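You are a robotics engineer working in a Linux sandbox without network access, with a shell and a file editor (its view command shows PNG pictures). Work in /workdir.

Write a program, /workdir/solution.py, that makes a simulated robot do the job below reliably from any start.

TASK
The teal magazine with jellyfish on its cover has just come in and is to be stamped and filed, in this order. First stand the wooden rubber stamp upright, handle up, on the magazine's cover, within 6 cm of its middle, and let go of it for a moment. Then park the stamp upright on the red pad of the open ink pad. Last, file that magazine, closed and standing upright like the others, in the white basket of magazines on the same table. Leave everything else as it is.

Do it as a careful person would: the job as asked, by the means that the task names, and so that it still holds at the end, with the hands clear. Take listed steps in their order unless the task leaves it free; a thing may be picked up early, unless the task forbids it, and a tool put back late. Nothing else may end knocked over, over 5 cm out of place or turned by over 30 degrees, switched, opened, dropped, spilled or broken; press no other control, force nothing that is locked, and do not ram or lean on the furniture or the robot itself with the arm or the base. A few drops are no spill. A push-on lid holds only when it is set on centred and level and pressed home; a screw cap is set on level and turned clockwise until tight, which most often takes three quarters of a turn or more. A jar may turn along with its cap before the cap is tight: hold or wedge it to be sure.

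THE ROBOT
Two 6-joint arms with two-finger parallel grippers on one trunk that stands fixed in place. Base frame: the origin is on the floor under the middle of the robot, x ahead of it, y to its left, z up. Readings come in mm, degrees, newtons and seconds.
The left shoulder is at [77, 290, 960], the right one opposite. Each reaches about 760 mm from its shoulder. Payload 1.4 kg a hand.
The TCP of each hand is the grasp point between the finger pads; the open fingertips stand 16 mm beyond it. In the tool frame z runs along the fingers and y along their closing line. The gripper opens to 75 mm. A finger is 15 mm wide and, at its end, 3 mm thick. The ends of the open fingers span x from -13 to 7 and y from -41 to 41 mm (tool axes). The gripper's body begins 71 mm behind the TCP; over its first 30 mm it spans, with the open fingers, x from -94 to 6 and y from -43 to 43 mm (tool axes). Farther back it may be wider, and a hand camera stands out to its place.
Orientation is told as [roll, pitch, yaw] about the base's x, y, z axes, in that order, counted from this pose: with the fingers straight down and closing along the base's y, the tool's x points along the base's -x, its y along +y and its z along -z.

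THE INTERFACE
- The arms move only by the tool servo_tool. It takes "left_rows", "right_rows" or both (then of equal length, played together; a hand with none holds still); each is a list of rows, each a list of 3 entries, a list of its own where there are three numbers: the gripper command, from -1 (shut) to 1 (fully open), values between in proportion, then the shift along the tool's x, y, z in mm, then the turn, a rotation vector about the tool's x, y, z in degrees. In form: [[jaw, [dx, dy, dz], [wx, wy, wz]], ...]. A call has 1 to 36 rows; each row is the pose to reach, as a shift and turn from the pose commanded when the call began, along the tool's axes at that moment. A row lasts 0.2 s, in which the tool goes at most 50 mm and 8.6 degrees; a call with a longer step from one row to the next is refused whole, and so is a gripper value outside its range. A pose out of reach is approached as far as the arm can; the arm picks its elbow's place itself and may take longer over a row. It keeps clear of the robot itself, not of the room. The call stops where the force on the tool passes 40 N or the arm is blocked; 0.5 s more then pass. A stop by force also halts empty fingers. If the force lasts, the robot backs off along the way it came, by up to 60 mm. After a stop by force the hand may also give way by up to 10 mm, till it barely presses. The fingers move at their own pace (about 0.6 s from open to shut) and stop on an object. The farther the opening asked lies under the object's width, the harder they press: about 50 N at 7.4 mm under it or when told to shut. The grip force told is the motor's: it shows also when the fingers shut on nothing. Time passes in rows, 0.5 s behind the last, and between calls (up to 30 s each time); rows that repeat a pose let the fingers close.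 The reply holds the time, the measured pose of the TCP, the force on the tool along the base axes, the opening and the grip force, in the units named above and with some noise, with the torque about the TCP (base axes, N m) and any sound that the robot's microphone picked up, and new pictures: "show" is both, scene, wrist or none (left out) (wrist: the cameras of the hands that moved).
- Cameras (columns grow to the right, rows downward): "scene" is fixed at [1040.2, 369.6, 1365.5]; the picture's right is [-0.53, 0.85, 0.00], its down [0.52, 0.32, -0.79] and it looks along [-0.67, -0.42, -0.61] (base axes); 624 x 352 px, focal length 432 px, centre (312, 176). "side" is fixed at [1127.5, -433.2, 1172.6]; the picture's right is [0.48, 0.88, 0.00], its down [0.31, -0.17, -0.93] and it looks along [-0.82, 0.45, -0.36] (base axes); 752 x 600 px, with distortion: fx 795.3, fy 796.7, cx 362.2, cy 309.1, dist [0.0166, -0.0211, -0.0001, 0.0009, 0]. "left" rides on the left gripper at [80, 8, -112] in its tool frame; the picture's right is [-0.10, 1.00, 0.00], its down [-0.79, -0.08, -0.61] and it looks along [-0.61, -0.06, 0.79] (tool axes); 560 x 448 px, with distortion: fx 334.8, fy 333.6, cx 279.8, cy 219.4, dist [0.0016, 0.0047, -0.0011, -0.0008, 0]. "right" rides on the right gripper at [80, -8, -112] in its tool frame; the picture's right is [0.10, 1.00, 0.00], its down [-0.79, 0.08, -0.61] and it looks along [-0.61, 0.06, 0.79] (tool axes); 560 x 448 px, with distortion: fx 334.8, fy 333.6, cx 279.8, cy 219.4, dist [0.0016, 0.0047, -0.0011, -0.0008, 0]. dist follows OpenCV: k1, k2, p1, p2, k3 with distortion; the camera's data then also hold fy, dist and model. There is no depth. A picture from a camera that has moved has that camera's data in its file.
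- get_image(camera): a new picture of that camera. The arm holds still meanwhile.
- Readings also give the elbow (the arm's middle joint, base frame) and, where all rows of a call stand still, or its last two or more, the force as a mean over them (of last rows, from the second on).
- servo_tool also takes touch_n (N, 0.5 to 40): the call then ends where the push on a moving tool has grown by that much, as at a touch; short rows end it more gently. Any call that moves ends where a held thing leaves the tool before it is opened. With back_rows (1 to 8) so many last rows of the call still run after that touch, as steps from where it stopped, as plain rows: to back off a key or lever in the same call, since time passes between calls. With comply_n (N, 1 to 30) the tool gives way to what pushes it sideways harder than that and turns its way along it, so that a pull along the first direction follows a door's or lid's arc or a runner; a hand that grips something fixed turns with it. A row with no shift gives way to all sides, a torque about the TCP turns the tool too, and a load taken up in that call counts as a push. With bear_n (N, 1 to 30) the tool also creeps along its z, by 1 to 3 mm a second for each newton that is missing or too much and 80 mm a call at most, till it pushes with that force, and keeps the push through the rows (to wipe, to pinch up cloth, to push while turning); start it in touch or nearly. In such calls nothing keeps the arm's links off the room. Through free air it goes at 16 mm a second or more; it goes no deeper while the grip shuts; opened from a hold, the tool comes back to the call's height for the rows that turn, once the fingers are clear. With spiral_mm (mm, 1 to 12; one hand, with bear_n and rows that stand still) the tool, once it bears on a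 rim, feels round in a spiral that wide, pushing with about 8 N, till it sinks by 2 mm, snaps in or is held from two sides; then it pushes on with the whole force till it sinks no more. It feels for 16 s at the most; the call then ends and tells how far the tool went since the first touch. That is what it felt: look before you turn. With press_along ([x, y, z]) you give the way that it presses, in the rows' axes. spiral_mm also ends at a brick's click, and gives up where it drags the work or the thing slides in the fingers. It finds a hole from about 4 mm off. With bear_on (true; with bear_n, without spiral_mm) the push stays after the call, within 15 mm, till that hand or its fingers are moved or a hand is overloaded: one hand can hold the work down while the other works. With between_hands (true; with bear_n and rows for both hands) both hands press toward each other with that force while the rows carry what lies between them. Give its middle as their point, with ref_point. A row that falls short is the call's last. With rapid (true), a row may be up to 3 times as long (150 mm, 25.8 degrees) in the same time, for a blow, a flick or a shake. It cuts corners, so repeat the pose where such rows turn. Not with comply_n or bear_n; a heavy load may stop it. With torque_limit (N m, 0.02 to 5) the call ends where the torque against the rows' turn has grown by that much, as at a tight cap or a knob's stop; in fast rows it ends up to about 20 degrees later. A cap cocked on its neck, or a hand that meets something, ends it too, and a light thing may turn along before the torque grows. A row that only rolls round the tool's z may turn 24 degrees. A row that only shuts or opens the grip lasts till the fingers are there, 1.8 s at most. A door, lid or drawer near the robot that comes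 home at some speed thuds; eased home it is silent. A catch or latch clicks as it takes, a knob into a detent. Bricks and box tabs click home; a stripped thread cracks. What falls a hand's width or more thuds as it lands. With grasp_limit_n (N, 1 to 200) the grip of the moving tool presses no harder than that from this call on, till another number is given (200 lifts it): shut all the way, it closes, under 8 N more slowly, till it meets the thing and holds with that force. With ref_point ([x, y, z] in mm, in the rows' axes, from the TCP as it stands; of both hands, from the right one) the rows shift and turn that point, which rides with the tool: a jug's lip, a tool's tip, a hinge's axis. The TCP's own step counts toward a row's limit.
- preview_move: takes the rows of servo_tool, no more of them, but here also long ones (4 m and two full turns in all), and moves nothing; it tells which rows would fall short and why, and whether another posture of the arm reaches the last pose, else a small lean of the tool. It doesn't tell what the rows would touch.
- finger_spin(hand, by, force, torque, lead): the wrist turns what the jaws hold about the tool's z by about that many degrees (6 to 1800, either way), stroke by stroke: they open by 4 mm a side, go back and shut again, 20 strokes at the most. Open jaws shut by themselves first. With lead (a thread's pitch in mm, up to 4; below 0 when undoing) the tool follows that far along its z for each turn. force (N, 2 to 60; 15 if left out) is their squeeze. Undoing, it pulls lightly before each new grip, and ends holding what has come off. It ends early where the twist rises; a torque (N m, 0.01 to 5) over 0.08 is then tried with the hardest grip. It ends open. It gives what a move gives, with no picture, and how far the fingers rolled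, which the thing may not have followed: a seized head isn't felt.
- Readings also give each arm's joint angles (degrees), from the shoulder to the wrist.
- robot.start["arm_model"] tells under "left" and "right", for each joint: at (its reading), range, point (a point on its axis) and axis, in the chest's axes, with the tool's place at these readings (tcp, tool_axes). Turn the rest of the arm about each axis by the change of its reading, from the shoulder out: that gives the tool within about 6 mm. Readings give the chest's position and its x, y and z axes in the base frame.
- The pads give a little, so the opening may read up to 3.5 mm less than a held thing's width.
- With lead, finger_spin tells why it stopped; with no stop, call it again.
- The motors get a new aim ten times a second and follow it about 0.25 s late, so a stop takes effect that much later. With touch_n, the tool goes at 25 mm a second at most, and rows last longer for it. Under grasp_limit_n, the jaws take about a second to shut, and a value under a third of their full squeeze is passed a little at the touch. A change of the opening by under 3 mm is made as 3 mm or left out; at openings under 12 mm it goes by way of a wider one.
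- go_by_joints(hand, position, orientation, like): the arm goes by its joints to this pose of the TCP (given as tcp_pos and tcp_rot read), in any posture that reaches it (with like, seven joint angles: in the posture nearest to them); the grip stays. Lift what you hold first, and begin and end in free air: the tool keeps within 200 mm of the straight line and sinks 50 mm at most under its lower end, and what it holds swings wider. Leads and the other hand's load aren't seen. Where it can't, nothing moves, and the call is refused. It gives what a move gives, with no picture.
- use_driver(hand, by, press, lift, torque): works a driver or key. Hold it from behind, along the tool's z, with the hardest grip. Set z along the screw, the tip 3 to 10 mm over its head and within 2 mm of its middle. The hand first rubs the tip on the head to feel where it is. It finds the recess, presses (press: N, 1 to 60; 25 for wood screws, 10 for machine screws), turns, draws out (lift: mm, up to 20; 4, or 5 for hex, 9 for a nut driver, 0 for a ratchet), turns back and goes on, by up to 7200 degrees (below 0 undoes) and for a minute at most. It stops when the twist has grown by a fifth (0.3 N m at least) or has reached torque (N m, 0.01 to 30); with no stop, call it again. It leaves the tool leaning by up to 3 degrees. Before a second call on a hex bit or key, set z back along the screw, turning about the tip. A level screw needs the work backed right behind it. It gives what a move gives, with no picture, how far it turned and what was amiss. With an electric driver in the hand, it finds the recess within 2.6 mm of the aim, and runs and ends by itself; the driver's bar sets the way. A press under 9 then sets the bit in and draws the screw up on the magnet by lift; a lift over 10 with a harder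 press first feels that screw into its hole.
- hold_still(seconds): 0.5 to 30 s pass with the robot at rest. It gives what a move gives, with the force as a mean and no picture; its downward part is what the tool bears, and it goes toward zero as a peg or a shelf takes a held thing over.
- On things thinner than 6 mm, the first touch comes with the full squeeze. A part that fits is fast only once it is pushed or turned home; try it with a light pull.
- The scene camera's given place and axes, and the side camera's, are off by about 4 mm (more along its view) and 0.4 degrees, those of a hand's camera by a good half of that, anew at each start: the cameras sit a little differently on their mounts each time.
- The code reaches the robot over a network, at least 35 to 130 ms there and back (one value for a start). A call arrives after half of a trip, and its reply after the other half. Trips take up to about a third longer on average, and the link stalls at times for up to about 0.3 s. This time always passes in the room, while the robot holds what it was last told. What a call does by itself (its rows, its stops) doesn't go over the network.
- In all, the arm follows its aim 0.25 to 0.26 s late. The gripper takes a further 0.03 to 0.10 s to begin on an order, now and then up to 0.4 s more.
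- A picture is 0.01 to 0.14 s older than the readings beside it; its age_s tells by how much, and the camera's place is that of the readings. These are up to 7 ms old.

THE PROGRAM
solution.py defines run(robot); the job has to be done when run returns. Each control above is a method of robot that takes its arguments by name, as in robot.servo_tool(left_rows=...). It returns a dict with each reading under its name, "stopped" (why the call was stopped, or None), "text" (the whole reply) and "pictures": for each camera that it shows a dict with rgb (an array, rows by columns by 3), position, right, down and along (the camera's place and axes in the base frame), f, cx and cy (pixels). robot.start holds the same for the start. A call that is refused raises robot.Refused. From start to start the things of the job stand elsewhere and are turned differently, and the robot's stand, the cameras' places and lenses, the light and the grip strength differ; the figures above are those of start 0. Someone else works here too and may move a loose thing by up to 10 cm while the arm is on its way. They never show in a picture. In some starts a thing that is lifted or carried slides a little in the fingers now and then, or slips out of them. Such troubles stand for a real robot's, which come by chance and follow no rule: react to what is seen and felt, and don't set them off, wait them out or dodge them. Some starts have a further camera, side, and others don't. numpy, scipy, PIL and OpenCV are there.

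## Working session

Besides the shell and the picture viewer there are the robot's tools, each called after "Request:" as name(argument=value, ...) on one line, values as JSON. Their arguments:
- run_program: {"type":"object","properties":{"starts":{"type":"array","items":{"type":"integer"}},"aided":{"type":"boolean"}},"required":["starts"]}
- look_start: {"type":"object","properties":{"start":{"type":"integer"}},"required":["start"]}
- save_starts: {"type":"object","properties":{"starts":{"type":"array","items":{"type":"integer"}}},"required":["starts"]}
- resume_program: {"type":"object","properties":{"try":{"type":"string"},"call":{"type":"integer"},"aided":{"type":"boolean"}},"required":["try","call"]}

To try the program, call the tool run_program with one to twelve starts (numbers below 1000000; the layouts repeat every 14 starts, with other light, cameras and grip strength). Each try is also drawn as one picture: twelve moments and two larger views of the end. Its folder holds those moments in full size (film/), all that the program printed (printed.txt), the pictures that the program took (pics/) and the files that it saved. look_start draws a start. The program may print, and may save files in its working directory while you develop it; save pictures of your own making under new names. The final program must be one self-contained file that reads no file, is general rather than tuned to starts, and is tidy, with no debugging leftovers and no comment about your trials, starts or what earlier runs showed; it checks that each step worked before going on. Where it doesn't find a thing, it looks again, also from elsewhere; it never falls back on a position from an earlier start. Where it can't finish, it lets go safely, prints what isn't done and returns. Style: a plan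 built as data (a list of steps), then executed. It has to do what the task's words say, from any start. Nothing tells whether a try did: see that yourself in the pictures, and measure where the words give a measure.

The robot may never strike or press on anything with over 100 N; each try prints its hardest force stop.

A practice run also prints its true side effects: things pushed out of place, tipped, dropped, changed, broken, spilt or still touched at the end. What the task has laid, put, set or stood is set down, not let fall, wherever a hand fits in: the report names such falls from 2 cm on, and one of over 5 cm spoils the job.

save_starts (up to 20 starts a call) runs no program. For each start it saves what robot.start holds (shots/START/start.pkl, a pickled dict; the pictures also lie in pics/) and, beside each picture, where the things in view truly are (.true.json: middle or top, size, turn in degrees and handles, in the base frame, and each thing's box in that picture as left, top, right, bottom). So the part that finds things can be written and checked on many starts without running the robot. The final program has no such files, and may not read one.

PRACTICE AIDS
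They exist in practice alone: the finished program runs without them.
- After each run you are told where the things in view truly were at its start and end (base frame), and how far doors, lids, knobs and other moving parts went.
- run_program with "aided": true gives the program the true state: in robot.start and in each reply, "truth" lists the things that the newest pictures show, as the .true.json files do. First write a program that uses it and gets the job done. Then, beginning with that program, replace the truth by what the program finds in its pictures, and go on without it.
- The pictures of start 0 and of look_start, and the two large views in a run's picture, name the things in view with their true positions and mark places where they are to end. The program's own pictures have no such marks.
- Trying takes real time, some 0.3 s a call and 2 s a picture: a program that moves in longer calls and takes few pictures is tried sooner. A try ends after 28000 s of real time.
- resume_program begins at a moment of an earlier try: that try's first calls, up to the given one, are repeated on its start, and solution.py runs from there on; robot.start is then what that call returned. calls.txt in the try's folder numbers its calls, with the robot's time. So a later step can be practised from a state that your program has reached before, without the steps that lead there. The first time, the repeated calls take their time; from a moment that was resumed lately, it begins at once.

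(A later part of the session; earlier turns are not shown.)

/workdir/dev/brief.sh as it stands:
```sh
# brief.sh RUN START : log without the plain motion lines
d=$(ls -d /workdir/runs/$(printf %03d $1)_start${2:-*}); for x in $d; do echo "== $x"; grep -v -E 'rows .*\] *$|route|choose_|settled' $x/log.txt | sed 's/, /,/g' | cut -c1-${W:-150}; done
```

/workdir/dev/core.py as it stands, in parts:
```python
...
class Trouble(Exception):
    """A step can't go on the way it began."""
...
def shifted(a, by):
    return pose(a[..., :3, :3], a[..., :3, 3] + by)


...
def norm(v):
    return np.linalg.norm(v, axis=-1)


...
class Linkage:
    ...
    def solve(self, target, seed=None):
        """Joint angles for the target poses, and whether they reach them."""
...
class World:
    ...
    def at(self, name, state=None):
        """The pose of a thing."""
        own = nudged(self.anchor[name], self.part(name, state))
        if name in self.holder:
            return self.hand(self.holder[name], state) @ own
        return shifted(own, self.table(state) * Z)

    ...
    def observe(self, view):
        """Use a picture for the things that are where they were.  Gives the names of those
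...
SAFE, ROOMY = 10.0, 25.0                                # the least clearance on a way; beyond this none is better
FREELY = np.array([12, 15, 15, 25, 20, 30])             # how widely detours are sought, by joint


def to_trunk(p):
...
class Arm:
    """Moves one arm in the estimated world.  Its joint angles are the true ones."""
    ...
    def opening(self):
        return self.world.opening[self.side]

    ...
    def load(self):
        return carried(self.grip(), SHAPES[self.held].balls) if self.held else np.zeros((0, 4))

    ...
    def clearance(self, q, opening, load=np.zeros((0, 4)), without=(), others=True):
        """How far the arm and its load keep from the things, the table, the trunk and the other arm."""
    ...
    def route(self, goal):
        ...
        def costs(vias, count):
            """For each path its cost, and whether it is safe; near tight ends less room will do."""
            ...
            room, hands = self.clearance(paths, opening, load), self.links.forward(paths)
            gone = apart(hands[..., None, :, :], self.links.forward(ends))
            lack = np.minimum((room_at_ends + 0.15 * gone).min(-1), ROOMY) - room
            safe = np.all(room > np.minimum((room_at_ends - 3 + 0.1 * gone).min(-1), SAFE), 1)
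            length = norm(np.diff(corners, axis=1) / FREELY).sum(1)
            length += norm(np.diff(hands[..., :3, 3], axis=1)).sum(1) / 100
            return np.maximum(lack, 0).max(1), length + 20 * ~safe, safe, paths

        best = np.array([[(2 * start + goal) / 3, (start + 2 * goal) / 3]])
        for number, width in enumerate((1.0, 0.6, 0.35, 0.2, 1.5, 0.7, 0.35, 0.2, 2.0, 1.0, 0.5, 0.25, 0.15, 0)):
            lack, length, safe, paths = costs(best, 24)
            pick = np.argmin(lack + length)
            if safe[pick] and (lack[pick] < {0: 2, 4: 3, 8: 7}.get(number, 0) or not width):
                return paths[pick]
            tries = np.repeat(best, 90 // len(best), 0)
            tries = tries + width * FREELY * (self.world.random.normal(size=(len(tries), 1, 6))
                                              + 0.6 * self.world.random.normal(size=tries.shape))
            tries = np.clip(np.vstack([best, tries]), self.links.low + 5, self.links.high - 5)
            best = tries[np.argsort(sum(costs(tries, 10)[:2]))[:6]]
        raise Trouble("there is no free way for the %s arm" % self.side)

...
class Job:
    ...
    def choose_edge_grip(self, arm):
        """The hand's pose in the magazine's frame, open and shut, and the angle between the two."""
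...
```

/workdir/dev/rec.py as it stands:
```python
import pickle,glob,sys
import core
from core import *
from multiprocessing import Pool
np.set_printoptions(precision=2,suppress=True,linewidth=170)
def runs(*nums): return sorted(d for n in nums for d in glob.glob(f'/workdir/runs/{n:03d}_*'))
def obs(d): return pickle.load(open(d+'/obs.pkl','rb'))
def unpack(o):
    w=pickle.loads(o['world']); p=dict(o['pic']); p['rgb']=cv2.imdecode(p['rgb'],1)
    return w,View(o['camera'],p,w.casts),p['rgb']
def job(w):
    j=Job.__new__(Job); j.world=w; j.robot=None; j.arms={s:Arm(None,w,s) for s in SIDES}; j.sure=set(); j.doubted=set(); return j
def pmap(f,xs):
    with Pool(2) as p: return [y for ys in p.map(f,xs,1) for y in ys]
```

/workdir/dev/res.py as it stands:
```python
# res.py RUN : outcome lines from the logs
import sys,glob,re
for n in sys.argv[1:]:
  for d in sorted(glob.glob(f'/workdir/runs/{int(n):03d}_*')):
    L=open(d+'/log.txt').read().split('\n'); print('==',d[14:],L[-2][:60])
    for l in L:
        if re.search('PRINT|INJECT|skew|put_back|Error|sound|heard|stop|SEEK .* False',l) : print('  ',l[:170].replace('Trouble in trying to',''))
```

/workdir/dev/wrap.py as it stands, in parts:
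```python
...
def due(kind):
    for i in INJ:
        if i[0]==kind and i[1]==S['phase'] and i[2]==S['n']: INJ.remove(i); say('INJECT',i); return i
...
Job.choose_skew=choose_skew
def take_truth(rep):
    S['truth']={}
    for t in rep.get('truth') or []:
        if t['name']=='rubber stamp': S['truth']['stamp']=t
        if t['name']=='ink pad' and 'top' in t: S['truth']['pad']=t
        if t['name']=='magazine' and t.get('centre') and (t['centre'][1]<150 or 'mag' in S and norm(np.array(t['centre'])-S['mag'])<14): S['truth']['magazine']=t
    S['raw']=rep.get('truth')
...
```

```bash
cd /workdir/dev && cp core.py core_old.py && python3 - <<'EOF'
s=open('p4_motion.py').read()
old=s[s.index('        best = np.array([[(2 * start + goal) / 3, (start + 2 * goal) / 3]])'):s.index('        raise Trouble("there is no free way')]
new='''        def improved(vias, width):
            """The best few of many detours drawn around these."""
            tries = np.repeat(vias, 90 // len(vias), 0)
            normal = self.world.random.normal
            tries += width * FREELY * (normal(size=(len(tries), 1, 6)) + 0.6 * normal(size=tries.shape))
            tries = np.clip(np.vstack([vias, tries]), self.links.low + 5, self.links.high - 5)
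            return tries[np.argsort(sum(costs(tries, 10)[:2]))[:6]]

        found = straight = np.array([[(2 * start + goal) / 3, (start + 2 * goal) / 3]])
        for width, tolerance in DETOURS:
            if width:
                detours = functools.reduce(improved, width * np.array([1, 0.6, 0.35, 0.2, 0.12]), straight)
                found = np.vstack([found[[pick]], detours])
            lack, length, safe, paths = costs(found, 24)
            pick = np.argmin(lack + length)
            if safe[pick] and lack[pick] < tolerance:
                return paths[pick]
'''
s=s.replace(old,new)
s=s.replace('''FREELY = np.array([12, 15, 15, 25, 20, 30])             # how widely detours are sought, by joint
''','''FREELY = np.array([12, 15, 15, 25, 20, 30])             # how widely detours are sought, by joint
DETOURS = [(0, 2), (1, 3), (1.5, 7), (2, 12), (1.5, ROOMY), (2.5, ROOMY), (2, ROOMY)]    # width, lack of room allowed
''')
open('p4_motion.py','w').write(s)
EOF
sh build.sh
cat > t46.py <<'EOF'
from rec import *
import time,core_old
def trial(arm,g,fn,n):
    out=[]
    for k in range(n):
        t=time.process_time()
        try: P=fn(arm,g); out.append((arm.clearance(P,arm.opening,arm.load())[4:-8].min(),norm(np.diff(P,axis=0)/FREELY).sum(),time.process_time()-t))
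        except (Trouble,core_old.Trouble): out.append((np.nan,np.nan,time.process_time()-t))
    out=np.array(out); return f'fail {np.isnan(out[:,0]).sum()}/{n} room {np.nanmean(out[:,0]):.0f} len {np.nanmean(out[:,1]):.1f} t {out[:,2].mean():.1f}'
def f(new):
    d=[d for d in runs(17) if d.endswith('125')][0]
    w,v,_=unpack(obs(d)[34]); w.observe(v); w.opening['left']=56.; j=job(w); arm=j.arms['left']
    o,s,p=j.choose_edge_grip(arm); M=w.at('magazine')
    T=shifted(M@o,-70*(M@s)[:3,2]); g,ok=arm.links.solve(T)
    return [f'{new} '+trial(arm,g,Arm.route if new else core_old.Arm.route,40)]
print('\n'.join(pmap(f,[0,1])))
EOF
export OPENBLAS_NUM_THREADS=1; time python3 t46.py
```

```text
0 fail 3/40 room 26 len 13.8 t 2.5
1 fail 0/40 room 26 len 13.9 t 2.3
real	1m41.554s
user	3m1.535s
sys	0m12.577s
```

```bash
cd /workdir/dev && python3 - <<'EOF'
s=open('p4_motion.py').read()
s=s.replace("found = np.vstack([found[[pick]], detours])","found = np.vstack([found, detours])")
open('p4_motion.py','w').write(s)
w=open('wrap.py').read()
w=w.replace("def take_truth(rep):","""_rate=Job.rate_stamp_grips
def rate_stamp_grips(self,*a,**k):      # ('noreach',phase,0): one destination of set_stamp is out of reach
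    v=_rate(self,*a,**k); return v*0-99 if due('noreach') else v
Job.rate_stamp_grips=rate_stamp_grips
def take_truth(rep):""")
open('wrap.py','w').write(w)
EOF
sh build.sh
cat > inject.txt <<'EOF'
[('noreach','set_stamp magazine',0)]
[('noreach','set_stamp magazine',0)]
[('noreach','set_stamp pad',0)]
[('noreach','set_stamp magazine',0),('noreach','set_stamp magazine',0)]
EOF
cat inject.txt
```

```text
[('noreach','set_stamp magazine',0)]
[('noreach','set_stamp magazine',0)]
[('noreach','set_stamp pad',0)]
[('noreach','set_stamp magazine',0),('noreach','set_stamp magazine',0)]
```

Request:
run_program(starts=[131,140,146,151])

```text
start 131: the program ran to its end; ended at 346 s after 143 calls; force stops 0; side effects: none; picture: runs/018_start131/film.png
truly, at the start (base frame, mm): rubber stamp middle [495.0, 137.0, 759.0], turned -162.0 degrees; magazine middle [610.0, -10.0, 819.0], turned 0.0 degrees; ink pad top [537.0, -176.0, 734.0], turned 99.0 degrees; front half of issue thirteen middle [532.0, 301.0, 857.0], turned to -0.0 degrees (shut 0.0, open 178.0); magazine middle [532.0, 304.0, 856.0], turned 0.0 degrees; front half of issue eleven middle [529.0, 324.0, 859.0], turned to -0.0 degrees (shut 0.0, open 178.0); front half of issue twelve middle [537.0, 313.0, 858.0], turned to -0.0 degrees (shut 0.0, open 178.0); magazine middle [529.0, 326.0, 858.0], turned 0.0 degrees; magazine middle [537.0, 315.0, 857.0], turned 0.0 degrees; front half of issue ten middle [533.0, 335.0, 860.0], turned to -0.0 degrees (shut 0.0, open 178.0); front half of issue eight middle [527.0, 345.0, 862.0], turned to -0.0 degrees (shut 0.0, open 178.0); magazine middle [533.0, 337.0, 859.0], turned 0.0 degrees; magazine middle [527.0, 348.0, 862.0],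 turned 0.0 degrees; front half of issue nine middle [532.0, 339.0, 855.0], turned to -0.0 degrees (shut 0.0, open 178.0); front half of issue six middle [526.0, 355.0, 865.0], turned to -0.0 degrees (shut 0.0, open 178.0); magazine middle [532.0, 342.0, 855.0], turned 0.0 degrees
truly, at the end (base frame, mm): rubber stamp middle [539.0, -174.0, 773.0], turned -81.0 degrees; magazine middle [531.0, 295.0, 855.0], turned 0.0 degrees; ink pad top [537.0, -176.0, 734.0], turned 99.0 degrees; front half of issue six middle [526.0, 356.0, 865.0], turned to -0.0 degrees (shut 0.0, open 178.0); magazine middle [526.0, 358.0, 864.0], turned 0.0 degrees; magazine middle [527.0, 348.0, 862.0], turned 0.0 degrees; front half of issue eight middle [527.0, 345.0, 862.0], turned to -0.0 degrees (shut 0.0, open 178.0); front half of issue four middle [530.0, 365.0, 861.0], turned to -0.0 degrees (shut 0.0, open 178.0); magazine middle [530.0, 368.0, 860.0], turned 0.0 degrees; front half of issue one middle [531.0, 380.0, 858.0], turned to -0.0 degrees (shut 0.0, open 178.0); magazine middle [531.0, 382.0, 858.0], turned 0.0 degrees; front half of issue two middle [541.0, 375.0, 864.0], turned to -0.0 degrees (shut 0.0, open 178.0); magazine middle [541.0, 378.0, 863.0], turned 0.0 degrees; magazine middle [529.0, 326.0, 858.0], turned 0.0 degrees; front half of issue eleven middle [529.0, 324.0, 859.0], turned to -0.0 degrees (shut 0.0, open 178.0); magazine middle [533.0, 337.0, 859.0], turned 0.0 degrees
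truly, parts that move: front half of issue thirteen turns from 0 (shut) to 178 (open) degrees: -0 at the start, -0 to -0 on the way, -0 at the end; front half of issue eleven turns from 0 (shut) to 178 (open) degrees: -0 at the start, -0 to -0 on the way, -0 at the end; front half of issue twelve turns from 0 (shut) to 178 (open) degrees: -0 at the start, -0 to -0 on the way, -0 at the end; front half of issue ten turns from 0 (shut) to 178 (open) degrees: -0 at the start, -0 to -0 on the way, -0 at the end; front half of issue eight turns from 0 (shut) to 178 (open) degrees: -0 at the start, -0 to -0 on the way, -0 at the end; front half of issue nine turns from 0 (shut) to 178 (open) degrees: -0 at the start, -0 to -0 on the way, -0 at the end; front half of issue six turns from 0 (shut) to 178 (open) degrees: -0 at the start, -0 to -0 on the way, -0 at the end; front half of issue four turns from 0 (shut) to 178 (open) degrees: -0 at the start, -0 to -0 on the way, -0 at the end

start 140: the program ran to its end; ended at 345 s after 144 calls; force stops 0; side effects: none; picture: runs/018_start140/film.png
truly, at the start (base frame, mm): rubber stamp middle [401.0, 120.0, 759.0], turned 18.0 degrees; magazine middle [610.0, -60.0, 819.0], turned 0.0 degrees; ink pad top [470.0, -311.0, 734.0], turned 22.0 degrees; front half of issue thirteen middle [532.0, 251.0, 857.0], turned to -0.0 degrees (shut 0.0, open 178.0); magazine middle [532.0, 254.0, 856.0], turned 0.0 degrees; front half of issue eleven middle [529.0, 274.0, 859.0], turned to -0.0 degrees (shut 0.0, open 178.0); magazine middle [529.0, 276.0, 858.0], turned 0.0 degrees; front half of issue twelve middle [537.0, 263.0, 858.0], turned to -0.0 degrees (shut 0.0, open 178.0); magazine middle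 [537.0, 265.0, 857.0], turned 0.0 degrees; front half of issue eight middle [527.0, 295.0, 862.0], turned to -0.0 degrees (shut 0.0, open 178.0); front half of issue ten middle [533.0, 285.0, 860.0], turned to -0.0 degrees (shut 0.0, open 178.0); magazine middle [527.0, 298.0, 862.0], turned 0.0 degrees; magazine middle [533.0, 287.0, 859.0], turned 0.0 degrees; front half of issue six middle [526.0, 305.0, 865.0], turned to -0.0 degrees (shut 0.0, open 178.0); front half of issue nine middle [532.0, 289.0, 855.0], turned to -0.0 degrees (shut 0.0, open 178.0); magazine middle [526.0, 308.0, 864.0], turned 0.0 degrees
truly, at the end (base frame, mm): rubber stamp middle [473.0, -310.0, 773.0], turned 22.0 degrees; magazine middle [530.0, 245.0, 855.0], turned 0.0 degrees; ink pad top [470.0, -311.0, 734.0], turned 22.0 degrees; magazine middle [526.0, 308.0, 864.0], turned 0.0 degrees; front half of issue six middle [526.0, 306.0, 865.0], turned to -0.0 degrees (shut 0.0, open 178.0); magazine middle [531.0, 332.0, 858.0], turned 0.0 degrees; front half of issue one middle [531.0, 330.0, 858.0], turned to -0.0 degrees (shut 0.0, open 178.0); magazine middle [530.0, 318.0, 860.0], turned 0.0 degrees; front half of issue four middle [530.0, 315.0, 861.0], turned to -0.0 degrees (shut 0.0, open 178.0); magazine middle [527.0, 298.0, 862.0], turned 0.0 degrees; front half of issue eight middle [527.0, 295.0, 862.0], turned to -0.0 degrees (shut 0.0, open 178.0); magazine middle [541.0, 328.0, 863.0], turned 0.0 degrees; magazine middle [531.0, 322.0, 856.0], turned 0.0 degrees; front half of issue two middle [541.0, 325.0, 864.0], turned to -0.0 degrees (shut 0.0, open 178.0); front half of issue three middle [531.0, 319.0, 856.0], turned to -0.0 degrees (shut 0.0, open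 178.0); magazine middle [529.0, 312.0, 853.0], turned 0.0 degrees
truly, parts that move: front half of issue thirteen turns from 0 (shut) to 178 (open) degrees: -0 at the start, -0 to -0 on the way, -0 at the end; front half of issue eleven turns from 0 (shut) to 178 (open) degrees: -0 at the start, -0 to -0 on the way, -0 at the end; front half of issue twelve turns from 0 (shut) to 178 (open) degrees: -0 at the start, -0 to -0 on the way, -0 at the end; front half of issue eight turns from 0 (shut) to 178 (open) degrees: -0 at the start, -0 to -0 on the way, -0 at the end; front half of issue ten turns from 0 (shut) to 178 (open) degrees: -0 at the start, -0 to -0 on the way, -0 at the end; front half of issue six turns from 0 (shut) to 178 (open) degrees: -0 at the start, -0 to -0 on the way, -0 at the end; front half of issue nine turns from 0 (shut) to 178 (open) degrees: -0 at the start, -0 to -0 on the way, -0 at the end; front half of issue one turns from 0 (shut) to 178 (open) degrees: -0 at the start, -0 to -0 on the way, -0 at the end

start 146: the program ran to its end; ended at 320 s after 135 calls; force stops 0; side effects: none; picture: runs/018_start146/film.png
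truly, at the start (base frame, mm): rubber stamp middle [335.0, -40.0, 759.0], turned -83.0 degrees; magazine middle [560.0, -110.0, 819.0], turned 0.0 degrees; ink pad top [394.0, -468.0, 734.0], turned -54.0 degrees; white plastic basket top [480.0, 200.0, 723.0], turned 0.0 degrees; front half of issue thirteen middle [482.0, 201.0, 857.0], turned to -0.0 degrees (shut 0.0, open 178.0); magazine middle [482.0, 204.0, 856.0], turned 0.0 degrees; front half of issue twelve middle [487.0, 213.0, 858.0], turned to -0.0 degrees (shut 0.0, open 178.0); front half of issue eleven middle [479.0, 224.0, 859.0], turned to -0.0 degrees (shut 0.0, open 178.0); magazine middle [487.0, 215.0, 857.0], turned 0.0 degrees; magazine middle [479.0, 226.0, 858.0], turned 0.0 degrees; front half of issue ten middle [483.0, 235.0, 860.0], turned to -0.0 degrees (shut 0.0, open 178.0); front half of issue eight middle [477.0, 245.0, 862.0], turned to -0.0 degrees (shut 0.0, open 178.0); magazine middle [483.0, 237.0, 859.0], turned 0.0 degrees; magazine middle [477.0, 248.0, 862.0], turned 0.0 degrees; front half of issue nine middle [482.0, 239.0, 855.0], turned to -0.0 degrees (shut 0.0, open 178.0); magazine middle [482.0, 242.0, 855.0], turned 0.0 degrees
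truly, at the end (base frame, mm): rubber stamp middle [397.0, -469.0, 773.0], turned -54.0 degrees; magazine middle [472.0, 190.0, 854.0], turned 0.0 degrees; ink pad top [394.0, -468.0, 734.0], turned -54.0 degrees; magazine middle [480.0, 282.0, 858.0], turned 0.0 degrees; front half of issue one middle [480.0, 280.0, 858.0], turned to -0.0 degrees (shut 0.0, open 178.0); magazine middle [476.0, 258.0, 864.0], turned 0.0 degrees; front half of issue six middle [476.0, 256.0, 865.0], turned to -0.0 degrees (shut 0.0, open 178.0); magazine middle [491.0, 278.0, 863.0], turned 0.0 degrees; magazine middle [480.0, 268.0, 860.0], turned 0.0 degrees; front half of issue two middle [491.0, 276.0, 864.0], turned to -0.0 degrees (shut 0.0, open 178.0); front half of issue four middle [480.0, 265.0, 861.0], turned to -0.0 degrees (shut 0.0, open 178.0); magazine middle [481.0, 272.0, 856.0], turned 0.0 degrees; front half of issue three middle [481.0, 270.0, 856.0], turned to -0.0 degrees (shut 0.0, open 178.0); magazine middle [477.0, 248.0, 862.0], turned 0.0 degrees; front half of issue eight middle [477.0, 245.0, 862.0], turned to -0.0 degrees (shut 0.0, open 178.0); magazine middle [479.0, 262.0, 853.0], turned 0.0 degrees
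truly, parts that move: front half of issue thirteen turns from 0 (shut) to 178 (open) degrees: -0 at the start, -0 to -0 on the way, -0 at the end; front half of issue twelve turns from 0 (shut) to 178 (open) degrees: -0 at the start, -0 to -0 on the way, -0 at the end; front half of issue eleven turns from 0 (shut) to 178 (open) degrees: -0 at the start, -0 to -0 on the way, -0 at the end; front half of issue ten turns from 0 (shut) to 178 (open) degrees: -0 at the start, -0 to -0 on the way, -0 at the end; front half of issue eight turns from 0 (shut) to 178 (open) degrees: -0 at the start, -0 to -0 on the way, -0 at the end; front half of issue nine turns from 0 (shut) to 178 (open) degrees: -0 at the start, -0 to -0 on the way, -0 at the end; front half of issue one turns from 0 (shut) to 178 (open) degrees: -0 at the start, -0 to -0 on the way, -0 at the end; front half of issue six turns from 0 (shut) to 178 (open) degrees: -0 at the start, -0 to -0 on the way, -0 at the end

start 151: the program ran to its end; ended at 347 s after 149 calls; force stops 0; side effects: none; picture: runs/018_start151/film.png
truly, at the start (base frame, mm): rubber stamp middle [392.0, 141.0, 759.0], turned 107.0 degrees; magazine middle [610.0, -10.0, 819.0], turned 0.0 degrees; ink pad top [440.0, -280.0, 734.0], turned 145.0 degrees; front half of issue thirteen middle [532.0, 301.0, 857.0], turned to -0.0 degrees (shut 0.0, open 178.0); magazine middle [532.0, 304.0, 856.0], turned 0.0 degrees; front half of issue twelve middle [537.0, 313.0, 858.0], turned to -0.0 degrees (shut 0.0, open 178.0); front half of issue eleven middle [529.0, 324.0, 859.0], turned to -0.0 degrees (shut 0.0, open 178.0); magazine middle [537.0, 315.0, 857.0], turned 0.0 degrees; magazine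 middle [529.0, 326.0, 858.0], turned 0.0 degrees; front half of issue ten middle [533.0, 335.0, 860.0], turned to -0.0 degrees (shut 0.0, open 178.0); magazine middle [533.0, 337.0, 859.0], turned 0.0 degrees; front half of issue eight middle [527.0, 345.0, 862.0], turned to -0.0 degrees (shut 0.0, open 178.0); magazine middle [527.0, 348.0, 862.0], turned 0.0 degrees; front half of issue nine middle [532.0, 339.0, 855.0], turned to -0.0 degrees (shut 0.0, open 178.0); magazine middle [532.0, 342.0, 855.0], turned 0.0 degrees; front half of issue six middle [526.0, 355.0, 865.0], turned to -0.0 degrees (shut 0.0, open 178.0)
truly, at the end (base frame, mm): rubber stamp middle [444.0, -281.0, 773.0], turned -34.0 degrees; magazine middle [528.0, 294.0, 855.0], turned 0.0 degrees; ink pad top [440.0, -280.0, 734.0], turned 145.0 degrees; front half of issue six middle [526.0, 356.0, 865.0], turned to -0.0 degrees (shut 0.0, open 178.0); magazine middle [526.0, 358.0, 864.0], turned 0.0 degrees; magazine middle [527.0, 348.0, 862.0], turned 0.0 degrees; front half of issue eight middle [527.0, 345.0, 862.0], turned to -0.0 degrees (shut 0.0, open 178.0); front half of issue four middle [530.0, 365.0, 861.0], turned to -0.0 degrees (shut 0.0, open 178.0); magazine middle [530.0, 368.0, 860.0], turned 0.0 degrees; front half of issue one middle [531.0, 380.0, 858.0], turned to -0.0 degrees (shut 0.0, open 178.0); magazine middle [531.0, 382.0, 858.0], turned 0.0 degrees; front half of issue three middle [531.0, 369.0, 856.0], turned to -0.0 degrees (shut 0.0, open 178.0); magazine middle [531.0, 372.0, 856.0], turned 0.0 degrees; front half of issue two middle [541.0, 376.0, 864.0], turned to -0.0 degrees (shut 0.0, open 178.0); magazine middle [531.0, 352.0, 857.0], turned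 0.0 degrees; front half of issue seven middle [531.0, 349.0, 857.0], turned to -0.0 degrees (shut 0.0, open 178.0)
truly, parts that move: front half of issue thirteen turns from 0 (shut) to 178 (open) degrees: -0 at the start, -0 to -0 on the way, -0 at the end; front half of issue twelve turns from 0 (shut) to 178 (open) degrees: -0 at the start, -0 to -0 on the way, -0 at the end; front half of issue eleven turns from 0 (shut) to 178 (open) degrees: -0 at the start, -0 to -0 on the way, -0 at the end; front half of issue ten turns from 0 (shut) to 178 (open) degrees: -0 at the start, -0 to -0 on the way, -0 at the end; front half of issue eight turns from 0 (shut) to 178 (open) degrees: -0 at the start, -0 to -0 on the way, -0 at the end; front half of issue nine turns from 0 (shut) to 178 (open) degrees: -0 at the start, -0 to -0 on the way, -0 at the end; front half of issue six turns from 0 (shut) to 178 (open) degrees: -0 at the start, -0 to -0 on the way, -0 at the end; front half of issue four turns from 0 (shut) to 178 (open) degrees: -0 at the start, -0 to -0 on the way, -0 at the end
```

```bash
cd /workdir/dev && python3 res.py 18; for s in 131 140 146 151; do echo == $s; grep -E 'take_|set_stamp|choose_->|8 rows.* g 0.0|file_mag|locate' ../runs/018_start$s/log.txt | sed 's/, /,/g' | cut -c1-125 | grep -v 'choose_-> (' | head -32; done
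```

```text
== 018_start131 [143 346.0] END
   [  0   0.0]   SEEK right stamp  False False False 2s
   [ 22  64.4] INJECT ('noreach', 'set_stamp magazine', 0)
   [ 87 217.8]   SEEK scene basket  False False False 1s
   [ 90 222.8]   SEEK scene basket  False False False 1s
   [ 96 235.0]   SEEK scene magazine  False False False 1s
   [ 96 235.0]   SEEK scene basket  False False False 1s
== 018_start140 [144 344.6] END
   [ 22  64.4] INJECT ('noreach', 'set_stamp magazine', 0)
== 018_start146 [135 319.8] END
   [ 22  62.9] INJECT ('noreach', 'set_stamp magazine', 0)
   [ 22  62.9] INJECT ('noreach', 'set_stamp magazine', 0)
   [ 22  62.9] put_back
== 018_start151 [149 346.9] END
   [ 53 132.2] INJECT ('noreach', 'set_stamp pad', 0)
== 131
[  0   0.0] inject [('noreach','set_stamp magazine',0)]
[  0   0.0] locate pad
[  3  17.8] locate stamp
[  5  24.1] take_stamp magazine
[  5  24.1]    choose_-> right ([-8.6,4.9,62.5],[7.1,-4.1,-5.7],[5.0,8.7,0.0]) 14s
[  7  43.1]   #2 r 8 rows [438.8,109.2,860.8] w 46.0 g 0.0 F [-1.5,-3.3,1.0] 
[ 15  54.7]   #7 r 8 rows [489.9,129.2,785.8] w 46.0 g 0.0 F [-2.8,-3.5,0.8] 
[ 22  64.4] set_stamp magazine
[ 22  64.4] INJECT ('noreach','set_stamp magazine',0)
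[ 36  98.2] take_stamp magazine
[ 36  98.2] locate stamp
[ 38 104.6]    choose_-> right ([0.0,0.0,61.0],[7.7,0.0,-6.4],[0.0,10.0,0.0]) 14s
[ 52 142.6] set_stamp magazine
[ 67 169.5] take_stamp pad
[ 67 169.5]    choose_-> right ([-4.8,0.8,62.2],[7.5,-1.3,-6.4],[1.7,9.8,0.0]) 11s
[ 80 199.1] set_stamp pad
[ 96 235.0] take_magazine
[ 96 235.0] locate basket left
[ 99 249.0] locate magazine left
[109 269.6]   #4 l 8 rows [500.9,98.2,820.0] w 56.2 g 0.0 F [-1.6,0.0,2.5] 
[117 285.0] file_magazine
[135 326.6]   #10 l 8 rows [459.7,284.8,985.8] w 21.4 g 0.0 F [0.9,0.1,-1.5] 
[141 337.3]   #1 r 18 rows [397.3,-254.5,1115.3] w 74.9 g 0.0 F [1.4,1.4,0.7] 
[142 341.4]   #2 r 18 rows [296.9,-389.5,1088.8] w 74.9 g 0.0 F [1.8,-0.3,2.5] 
== 140
[  0   0.0] inject [('noreach','set_stamp magazine',0)]
[  0   0.0] locate pad
[  3  11.9] locate stamp
[  4  18.8]   #3 r 18 rows [381.2,71.1,875.0] w 75.0 g 0.0 F [-3.0,-4.3,-1.1] 
[  5  18.8] take_stamp magazine
[  5  18.8]    choose_-> right ([0.0,0.0,61.0],[6.1,3.5,-7.1],[-5.0,8.7,0.0]) 15s
[ 22  64.4] set_stamp magazine
[ 22  64.4] INJECT ('noreach','set_stamp magazine',0)
[ 35  88.8] take_stamp magazine
[ 35  88.8] locate stamp
[ 37  97.1]    choose_-> right ([0.0,0.0,61.0],[7.1,0.0,-7.1],[0.0,10.0,0.0]) 14s
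[ 53 139.7] set_stamp magazine
[ 64 163.4]   #5 r 8 rows [588.5,-76.6,887.7] w 53.8 g 0.0 F [-0.4,-0.4,1.3] 
[ 68 169.5] take_stamp pad
[ 68 169.5]    choose_-> right ([0.0,0.0,61.0],[5.7,0.0,-8.2],[0.0,10.0,0.0]) 13s
[ 81 202.0] set_stamp pad
[ 92 224.0]   #5 r 8 rows [472.5,-312.5,792.8] w 54.3 g 0.0 F [-0.5,0.0,0.9] 
[ 96 229.1] take_magazine
[ 96 229.1] locate basket left
[ 99 238.0] locate magazine left
[100 243.1]   #3 l 18 rows [421.5,13.5,1034.8] w 75.0 g 0.0 F [-0.7,1.3,-0.4] 
[117 280.3] file_magazine
[120 298.6]   #3 r 18 rows [397.2,-74.4,1139.8] w 75.0 g 0.0 F [2.8,0.8,3.9] 
== 146
[  0   0.0] inject [('noreach','set_stamp magazine',0),('noreach','set_stamp magazine',0)]
[  0   0.0] locate pad
[  3  12.4] locate stamp
[  5  18.9] take_stamp magazine
[  5  18.9]    choose_-> right ([-6.7,-5.6,65.9],[5.0,2.9,-8.2],[-7.1,6.7,-2.0]) 16s
[ 13  52.2]   #5 r 8 rows [329.6,-23.1,791.8] w 46.0 g 0.0 F [1.0,2.4,0.2] 
[ 22  62.9] set_stamp magazine
[ 22  62.9] INJECT ('noreach','set_stamp magazine',0)
[ 22  62.9] INJECT ('noreach','set_stamp magazine',0)
[ 25  72.4]   #3 r 8 rows [328.8,-23.7,796.7] w 46.4 g 0.0 F [-1.1,-3.2,0.7] 
[ 26  75.8] take_stamp magazine
[ 26  75.8] locate stamp
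[ 28  78.5]    choose_-> right ([-6.4,-5.4,66.5],[3.8,3.2,-8.7],[-6.4,7.7,0.0]) 15s
[ 31 100.4]   #3 r 8 rows [318.2,1.8,837.9] w 46.4 g 0.0 F [-1.1,-1.2,0.4] 
[ 41 113.5] set_stamp magazine
[ 57 144.5] take_stamp pad
[ 57 144.5]    choose_-> right ([0.0,0.0,61.0],[5.7,0.0,-8.2],[0.0,10.0,0.0]) 14s
[ 65 173.5]   #5 r 8 rows [536.6,-121.9,892.4] w 46.0 g 0.0 F [-3.5,-1.7,0.3] 
[ 71 181.1] set_stamp pad
[ 82 203.4]   #5 r 8 rows [397.7,-479.9,801.6] w 54.1 g 0.0 F [0.2,0.7,2.2] 
[ 86 208.4] take_magazine
[ 86 208.4] locate basket left
[ 89 216.8] locate magazine left
[ 96 235.2]   #3 l 8 rows [423.6,-7.8,821.1] w 55.9 g 0.0 F [-0.1,-1.6,2.0] 
[ 99 238.5]   #4 l 8 rows [448.2,-5.3,820.5] w 55.9 g 0.0 F [-3.1,0.3,2.8] 
[107 254.1] file_magazine
[110 272.1]   #3 r 18 rows [404.8,-5.4,1108.8] w 75.0 g 0.0 F [-2.9,-4.2,-3.3] 
== 151
[  0   0.0] inject [('noreach','set_stamp pad',0)]
[  0   0.0] locate pad
[  3  12.1] locate stamp
[  5  18.9] take_stamp magazine
[  5  18.9]    choose_-> right ([0.0,0.0,61.0],[-2.6,7.2,-6.4],[-9.4,-3.4,0.0]) 16s
[  9  44.4]   #3 r 8 rows [355.1,124.1,821.7] w 45.8 g 0.0 F [1.9,2.8,0.1] 
[ 20  59.0] set_stamp magazine
[ 37  92.6] take_stamp pad
[ 37  92.6]    choose_-> right ([0.0,0.0,61.0],[-4.4,3.7,-8.2],[-6.4,-7.7,0.0]) 15s
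[ 53 132.2] set_stamp pad
[ 53 132.2] INJECT ('noreach','set_stamp pad',0)
[ 68 163.1] take_stamp pad
[ 68 163.1] locate stamp
[ 70 165.7]    choose_-> right ([0.0,0.0,61.0],[4.4,-3.7,-8.2],[6.4,7.7,0.0]) 15s
[ 86 205.4] set_stamp pad
[102 239.1] take_magazine
[102 239.1] locate basket left
[105 248.3] locate magazine left
[106 253.2]   #3 l 18 rows [421.8,59.5,1036.9] w 74.9 g 0.0 F [-2.7,1.0,-1.1] 
[124 287.1] file_magazine
```

View /workdir/runs/018_start151/film.png

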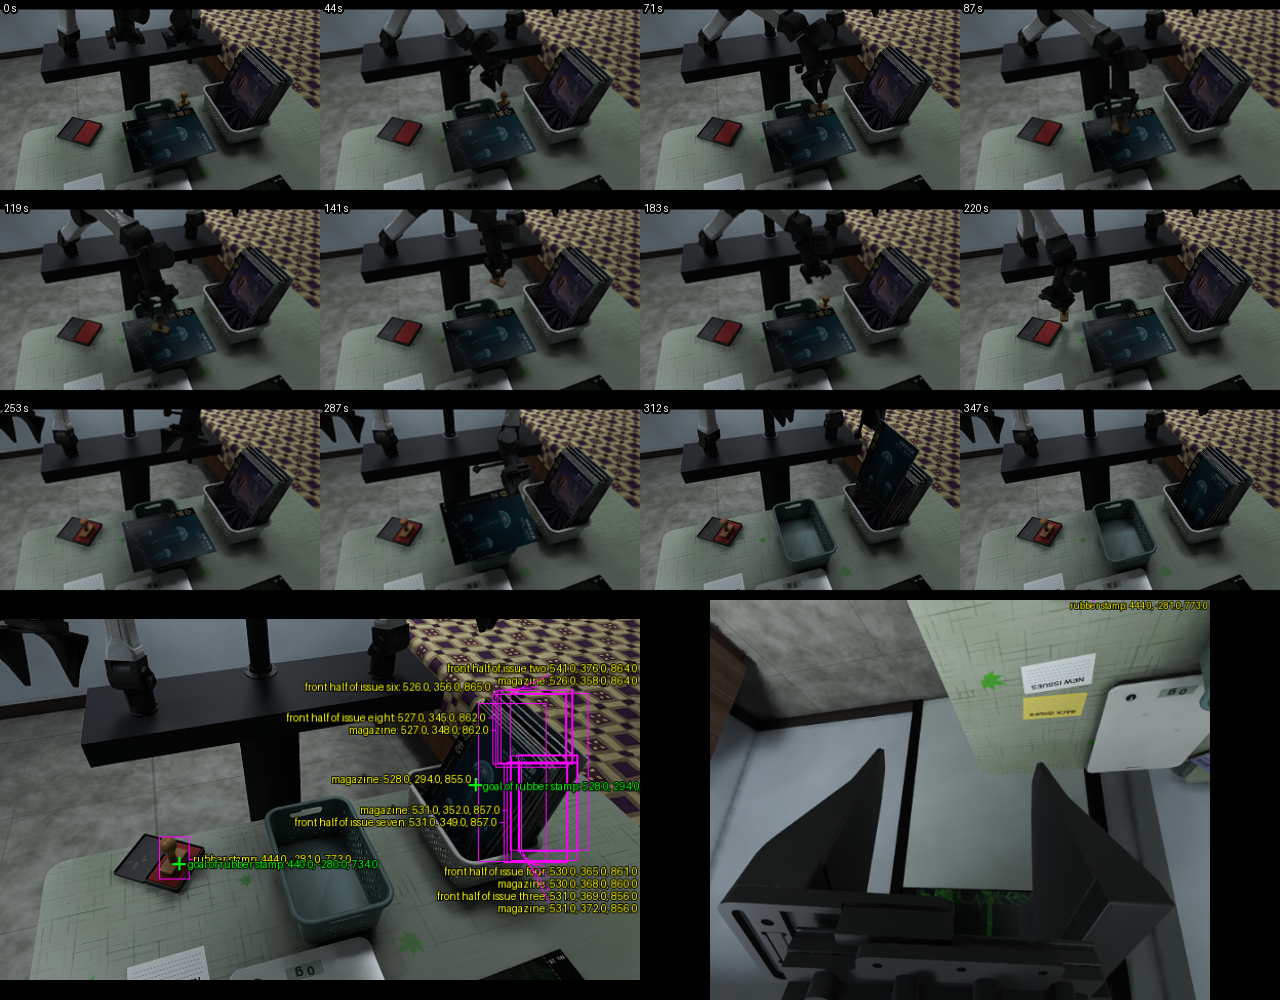

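```bash
cd /workdir/dev && : > inject.txt
```

```text
(no output)
```

Request:
run_program(starts=[200,201,202,203,204,205,206,207,208,209,210,211])

```text
start 200: the program ran to its end; ended at 276 s after 116 calls; force stops 0; side effects: none; picture: runs/019_start200/film.png
truly, at the start (base frame, mm): rubber stamp middle [380.0, 82.0, 759.0], turned 40.0 degrees; magazine middle [560.0, -60.0, 819.0], turned 0.0 degrees; ink pad top [430.0, -393.0, 734.0], turned -67.0 degrees; magazine middle [481.0, 332.0, 858.0], turned 0.0 degrees; front half of issue one middle [481.0, 330.0, 858.0], turned to -0.0 degrees (shut 0.0, open 178.0); magazine middle [476.0, 308.0, 864.0], turned 0.0 degrees; magazine middle [480.0, 317.0, 860.0], turned 0.0 degrees; front half of issue six middle [476.0, 305.0, 865.0], turned to -0.0 degrees (shut 0.0, open 178.0); front half of issue four middle [480.0, 315.0, 861.0], turned to -0.0 degrees (shut 0.0, open 178.0); magazine middle [481.0, 322.0, 856.0], turned 0.0 degrees; magazine middle [491.0, 328.0, 863.0], turned 0.0 degrees; front half of issue three middle [481.0, 319.0, 856.0], turned to -0.0 degrees (shut 0.0, open 178.0); front half of issue two middle [491.0, 325.0, 864.0], turned to -0.0 degrees (shut 0.0, open 178.0); magazine middle [479.0, 311.0, 853.0], turned 0.0 degrees; magazine middle [477.0, 298.0, 862.0], turned 0.0 degrees; front half of issue five middle [479.0, 309.0, 854.0], turned to -0.0 degrees (shut 0.0, open 178.0)
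truly, at the end (base frame, mm): rubber stamp middle [428.0, -395.0, 773.0], turned -66.0 degrees; magazine middle [480.0, 246.0, 855.0], turned 0.0 degrees; ink pad top [430.0, -393.0, 734.0], turned -67.0 degrees; magazine middle [476.0, 308.0, 864.0], turned 0.0 degrees; front half of issue six middle [476.0, 306.0, 865.0], turned to -0.0 degrees (shut 0.0, open 178.0); magazine middle [480.0, 318.0, 860.0], turned 0.0 degrees; front half of issue four middle [480.0, 315.0, 861.0], turned to -0.0 degrees (shut 0.0, open 178.0); magazine middle [491.0, 328.0, 863.0], turned 0.0 degrees; front half of issue two middle [491.0, 326.0, 864.0], turned to -0.0 degrees (shut 0.0, open 178.0); magazine middle [477.0, 298.0, 862.0], turned 0.0 degrees; magazine middle [481.0, 322.0, 856.0], turned 0.0 degrees; front half of issue three middle [481.0, 319.0, 856.0], turned to -0.0 degrees (shut 0.0, open 178.0); front half of issue eight middle [477.0, 295.0, 862.0], turned to -0.0 degrees (shut 0.0, open 178.0); magazine middle [479.0, 312.0, 853.0], turned 0.0 degrees; magazine middle [481.0, 302.0, 857.0], turned 0.0 degrees; front half of issue seven middle [481.0, 299.0, 857.0], turned to -0.0 degrees (shut 0.0, open 178.0)
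truly, parts that move: front half of issue one turns from 0 (shut) to 178 (open) degrees: -0 at the start, -0 to -0 on the way, -0 at the end; front half of issue six turns from 0 (shut) to 178 (open) degrees: -0 at the start, -0 to -0 on the way, -0 at the end; front half of issue four turns from 0 (shut) to 178 (open) degrees: -0 at the start, -0 to -0 on the way, -0 at the end; front half of issue three turns from 0 (shut) to 178 (open) degrees: -0 at the start, -0 to -0 on the way, -0 at the end; front half of issue two turns from 0 (shut) to 178 (open) degrees: -0 at the start, -0 to -0 on the way, -0 at the end; front half of issue five turns from 0 (shut) to 178 (open) degrees: -0 at the start, -0 to -0 on the way, -0 at the end; front half of issue eight turns from 0 (shut) to 178 (open) degrees: -0 at the start, -0 to -0 on the way, -0 at the end; front half of issue fourteen turns from 0 (shut) to 178 (open) degrees: -0 at the start, -0 to -0 on the way, -0 at the end

start 201: the program ran to its end; ended at 318 s after 132 calls; force stops 0; side effects: none; picture: runs/019_start201/film.png
truly, at the start (base frame, mm): rubber stamp middle [495.0, 137.0, 759.0], turned -162.0 degrees; magazine middle [610.0, -10.0, 819.0], turned 0.0 degrees; ink pad top [537.0, -176.0, 734.0], turned 99.0 degrees; front half of issue thirteen middle [532.0, 301.0, 857.0], turned to -0.0 degrees (shut 0.0, open 178.0); magazine middle [532.0, 304.0, 856.0], turned 0.0 degrees; front half of issue eleven middle [529.0, 324.0, 859.0], turned to -0.0 degrees (shut 0.0, open 178.0); front half of issue twelve middle [537.0, 313.0, 858.0], turned to -0.0 degrees (shut 0.0, open 178.0); magazine middle [529.0, 326.0, 858.0], turned 0.0 degrees; magazine middle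 [537.0, 315.0, 857.0], turned 0.0 degrees; front half of issue ten middle [533.0, 335.0, 860.0], turned to -0.0 degrees (shut 0.0, open 178.0); front half of issue eight middle [527.0, 345.0, 862.0], turned to -0.0 degrees (shut 0.0, open 178.0); magazine middle [533.0, 337.0, 859.0], turned 0.0 degrees; magazine middle [527.0, 348.0, 862.0], turned 0.0 degrees; front half of issue nine middle [532.0, 339.0, 855.0], turned to -0.0 degrees (shut 0.0, open 178.0); front half of issue six middle [526.0, 355.0, 865.0], turned to -0.0 degrees (shut 0.0, open 178.0); magazine middle [532.0, 342.0, 855.0], turned 0.0 degrees
truly, at the end (base frame, mm): rubber stamp middle [536.0, -176.0, 773.0], turned -80.0 degrees; magazine middle [532.0, 294.0, 855.0], turned 0.0 degrees; ink pad top [537.0, -176.0, 734.0], turned 99.0 degrees; front half of issue six middle [526.0, 356.0, 865.0], turned to -0.0 degrees (shut 0.0, open 178.0); magazine middle [526.0, 358.0, 864.0], turned 0.0 degrees; magazine middle [527.0, 348.0, 862.0], turned 0.0 degrees; front half of issue eight middle [527.0, 345.0, 862.0], turned to -0.0 degrees (shut 0.0, open 178.0); front half of issue four middle [530.0, 365.0, 861.0], turned to -0.0 degrees (shut 0.0, open 178.0); magazine middle [530.0, 368.0, 860.0], turned 0.0 degrees; front half of issue three middle [531.0, 369.0, 856.0], turned to -0.0 degrees (shut 0.0, open 178.0); magazine middle [531.0, 372.0, 856.0], turned 0.0 degrees; magazine middle [531.0, 352.0, 857.0], turned 0.0 degrees; front half of issue seven middle [531.0, 349.0, 857.0], turned to -0.0 degrees (shut 0.0, open 178.0); front half of issue five middle [529.0, 359.0, 854.0], turned to -0.0 degrees (shut 0.0, open 178.0); magazine middle [529.0, 362.0, 853.0], turned 0.0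 degrees; front half of issue two middle [541.0, 375.0, 864.0], turned to -0.0 degrees (shut 0.0, open 178.0)
truly, parts that move: front half of issue thirteen turns from 0 (shut) to 178 (open) degrees: -0 at the start, -0 to -0 on the way, -0 at the end; front half of issue eleven turns from 0 (shut) to 178 (open) degrees: -0 at the start, -0 to -0 on the way, -0 at the end; front half of issue twelve turns from 0 (shut) to 178 (open) degrees: -0 at the start, -0 to -0 on the way, -0 at the end; front half of issue ten turns from 0 (shut) to 178 (open) degrees: -0 at the start, -0 to -0 on the way, -0 at the end; front half of issue eight turns from 0 (shut) to 178 (open) degrees: -0 at the start, -0 to -0 on the way, -0 at the end; front half of issue nine turns from 0 (shut) to 178 (open) degrees: -0 at the start, -0 to -0 on the way, -0 at the end; front half of issue six turns from 0 (shut) to 178 (open) degrees: -0 at the start, -0 to -0 on the way, -0 at the end; front half of issue four turns from 0 (shut) to 178 (open) degrees: -0 at the start, -0 to -0 on the way, -0 at the end

start 202: the program ran to its end; ended at 308 s after 126 calls; force stops 0; side effects: none; picture: runs/019_start202/film.png
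truly, at the start (base frame, mm): rubber stamp middle [335.0, -40.0, 759.0], turned -83.0 degrees; magazine middle [560.0, -110.0, 819.0], turned 0.0 degrees; ink pad top [394.0, -468.0, 734.0], turned -54.0 degrees; white plastic basket top [480.0, 200.0, 723.0], turned 0.0 degrees; front half of issue thirteen middle [482.0, 201.0, 857.0], turned to -0.0 degrees (shut 0.0, open 178.0); magazine middle [482.0, 204.0, 856.0], turned 0.0 degrees; front half of issue eleven middle [479.0, 224.0, 859.0], turned to -0.0 degrees (shut 0.0, open 178.0); front half of issue twelve middle [487.0, 213.0, 858.0], turned to -0.0 degrees (shut 0.0, open 178.0); magazine middle [479.0, 226.0, 858.0], turned 0.0 degrees; magazine middle [487.0, 215.0, 857.0], turned 0.0 degrees; front half of issue ten middle [483.0, 235.0, 860.0], turned to -0.0 degrees (shut 0.0, open 178.0); front half of issue eight middle [477.0, 245.0, 862.0], turned to -0.0 degrees (shut 0.0, open 178.0); magazine middle [483.0, 237.0, 859.0], turned 0.0 degrees; magazine middle [477.0, 248.0, 862.0], turned 0.0 degrees; front half of issue nine middle [482.0, 239.0, 855.0], turned to -0.0 degrees (shut 0.0, open 178.0); front half of issue six middle [476.0, 255.0, 865.0], turned to -0.0 degrees (shut 0.0, open 178.0)
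truly, at the end (base frame, mm): rubber stamp middle [396.0, -467.0, 773.0], turned -54.0 degrees; magazine middle [482.0, 195.0, 855.0], turned 0.0 degrees; ink pad top [394.0, -468.0, 734.0], turned -54.0 degrees; white plastic basket top [480.0, 200.0, 723.0], turned 0.0 degrees; magazine middle [481.0, 282.0, 858.0], turned 0.0 degrees; front half of issue one middle [481.0, 280.0, 858.0], turned to -0.0 degrees (shut 0.0, open 178.0); magazine middle [476.0, 258.0, 864.0], turned 0.0 degrees; front half of issue six middle [476.0, 256.0, 865.0], turned to -0.0 degrees (shut 0.0, open 178.0); magazine middle [491.0, 278.0, 863.0], turned 0.0 degrees; magazine middle [480.0, 268.0, 860.0], turned 0.0 degrees; front half of issue two middle [491.0, 275.0, 864.0], turned to -0.0 degrees (shut 0.0, open 178.0); front half of issue four middle [480.0, 265.0, 861.0], turned to -0.0 degrees (shut 0.0, open 178.0); magazine middle [481.0, 272.0, 856.0], turned 0.0 degrees; front half of issue three middle [481.0, 269.0, 856.0], turned to -0.0 degrees (shut 0.0, open 178.0); magazine middle [477.0, 248.0, 862.0], turned 0.0 degrees; front half of issue eight middle [477.0, 245.0, 862.0], turned to -0.0 degrees (shut 0.0, open 178.0)
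truly, parts that move: front half of issue thirteen turns from 0 (shut) to 178 (open) degrees: -0 at the start, -0 to -0 on the way, -0 at the end; front half of issue eleven turns from 0 (shut) to 178 (open) degrees: -0 at the start, -0 to -0 on the way, -0 at the end; front half of issue twelve turns from 0 (shut) to 178 (open) degrees: -0 at the start, -0 to -0 on the way, -0 at the end; front half of issue ten turns from 0 (shut) to 178 (open) degrees: -0 at the start, -0 to -0 on the way, -0 at the end; front half of issue eight turns from 0 (shut) to 178 (open) degrees: -0 at the start, -0 to -0 on the way, -0 at the end; front half of issue nine turns from 0 (shut) to 178 (open) degrees: -0 at the start, -0 to -0 on the way, -0 at the end; front half of issue six turns from 0 (shut) to 178 (open) degrees: -0 at the start, -0 to -0 on the way, -0 at the end; front half of issue one turns from 0 (shut) to 178 (open) degrees: -0 at the start, -0 to -0 on the way, -0 at the end
Trouble in trying to stand the stamp on the magazine's cover: the stamp or the magazine has shifted.
Trouble in trying to stand the stamp on the magazine's cover: the stamp or the magazine has shifted.

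start 203: the program ran to its end; ended at 269 s after 114 calls; force stops 0; side effects: none; picture: runs/019_start203/film.png
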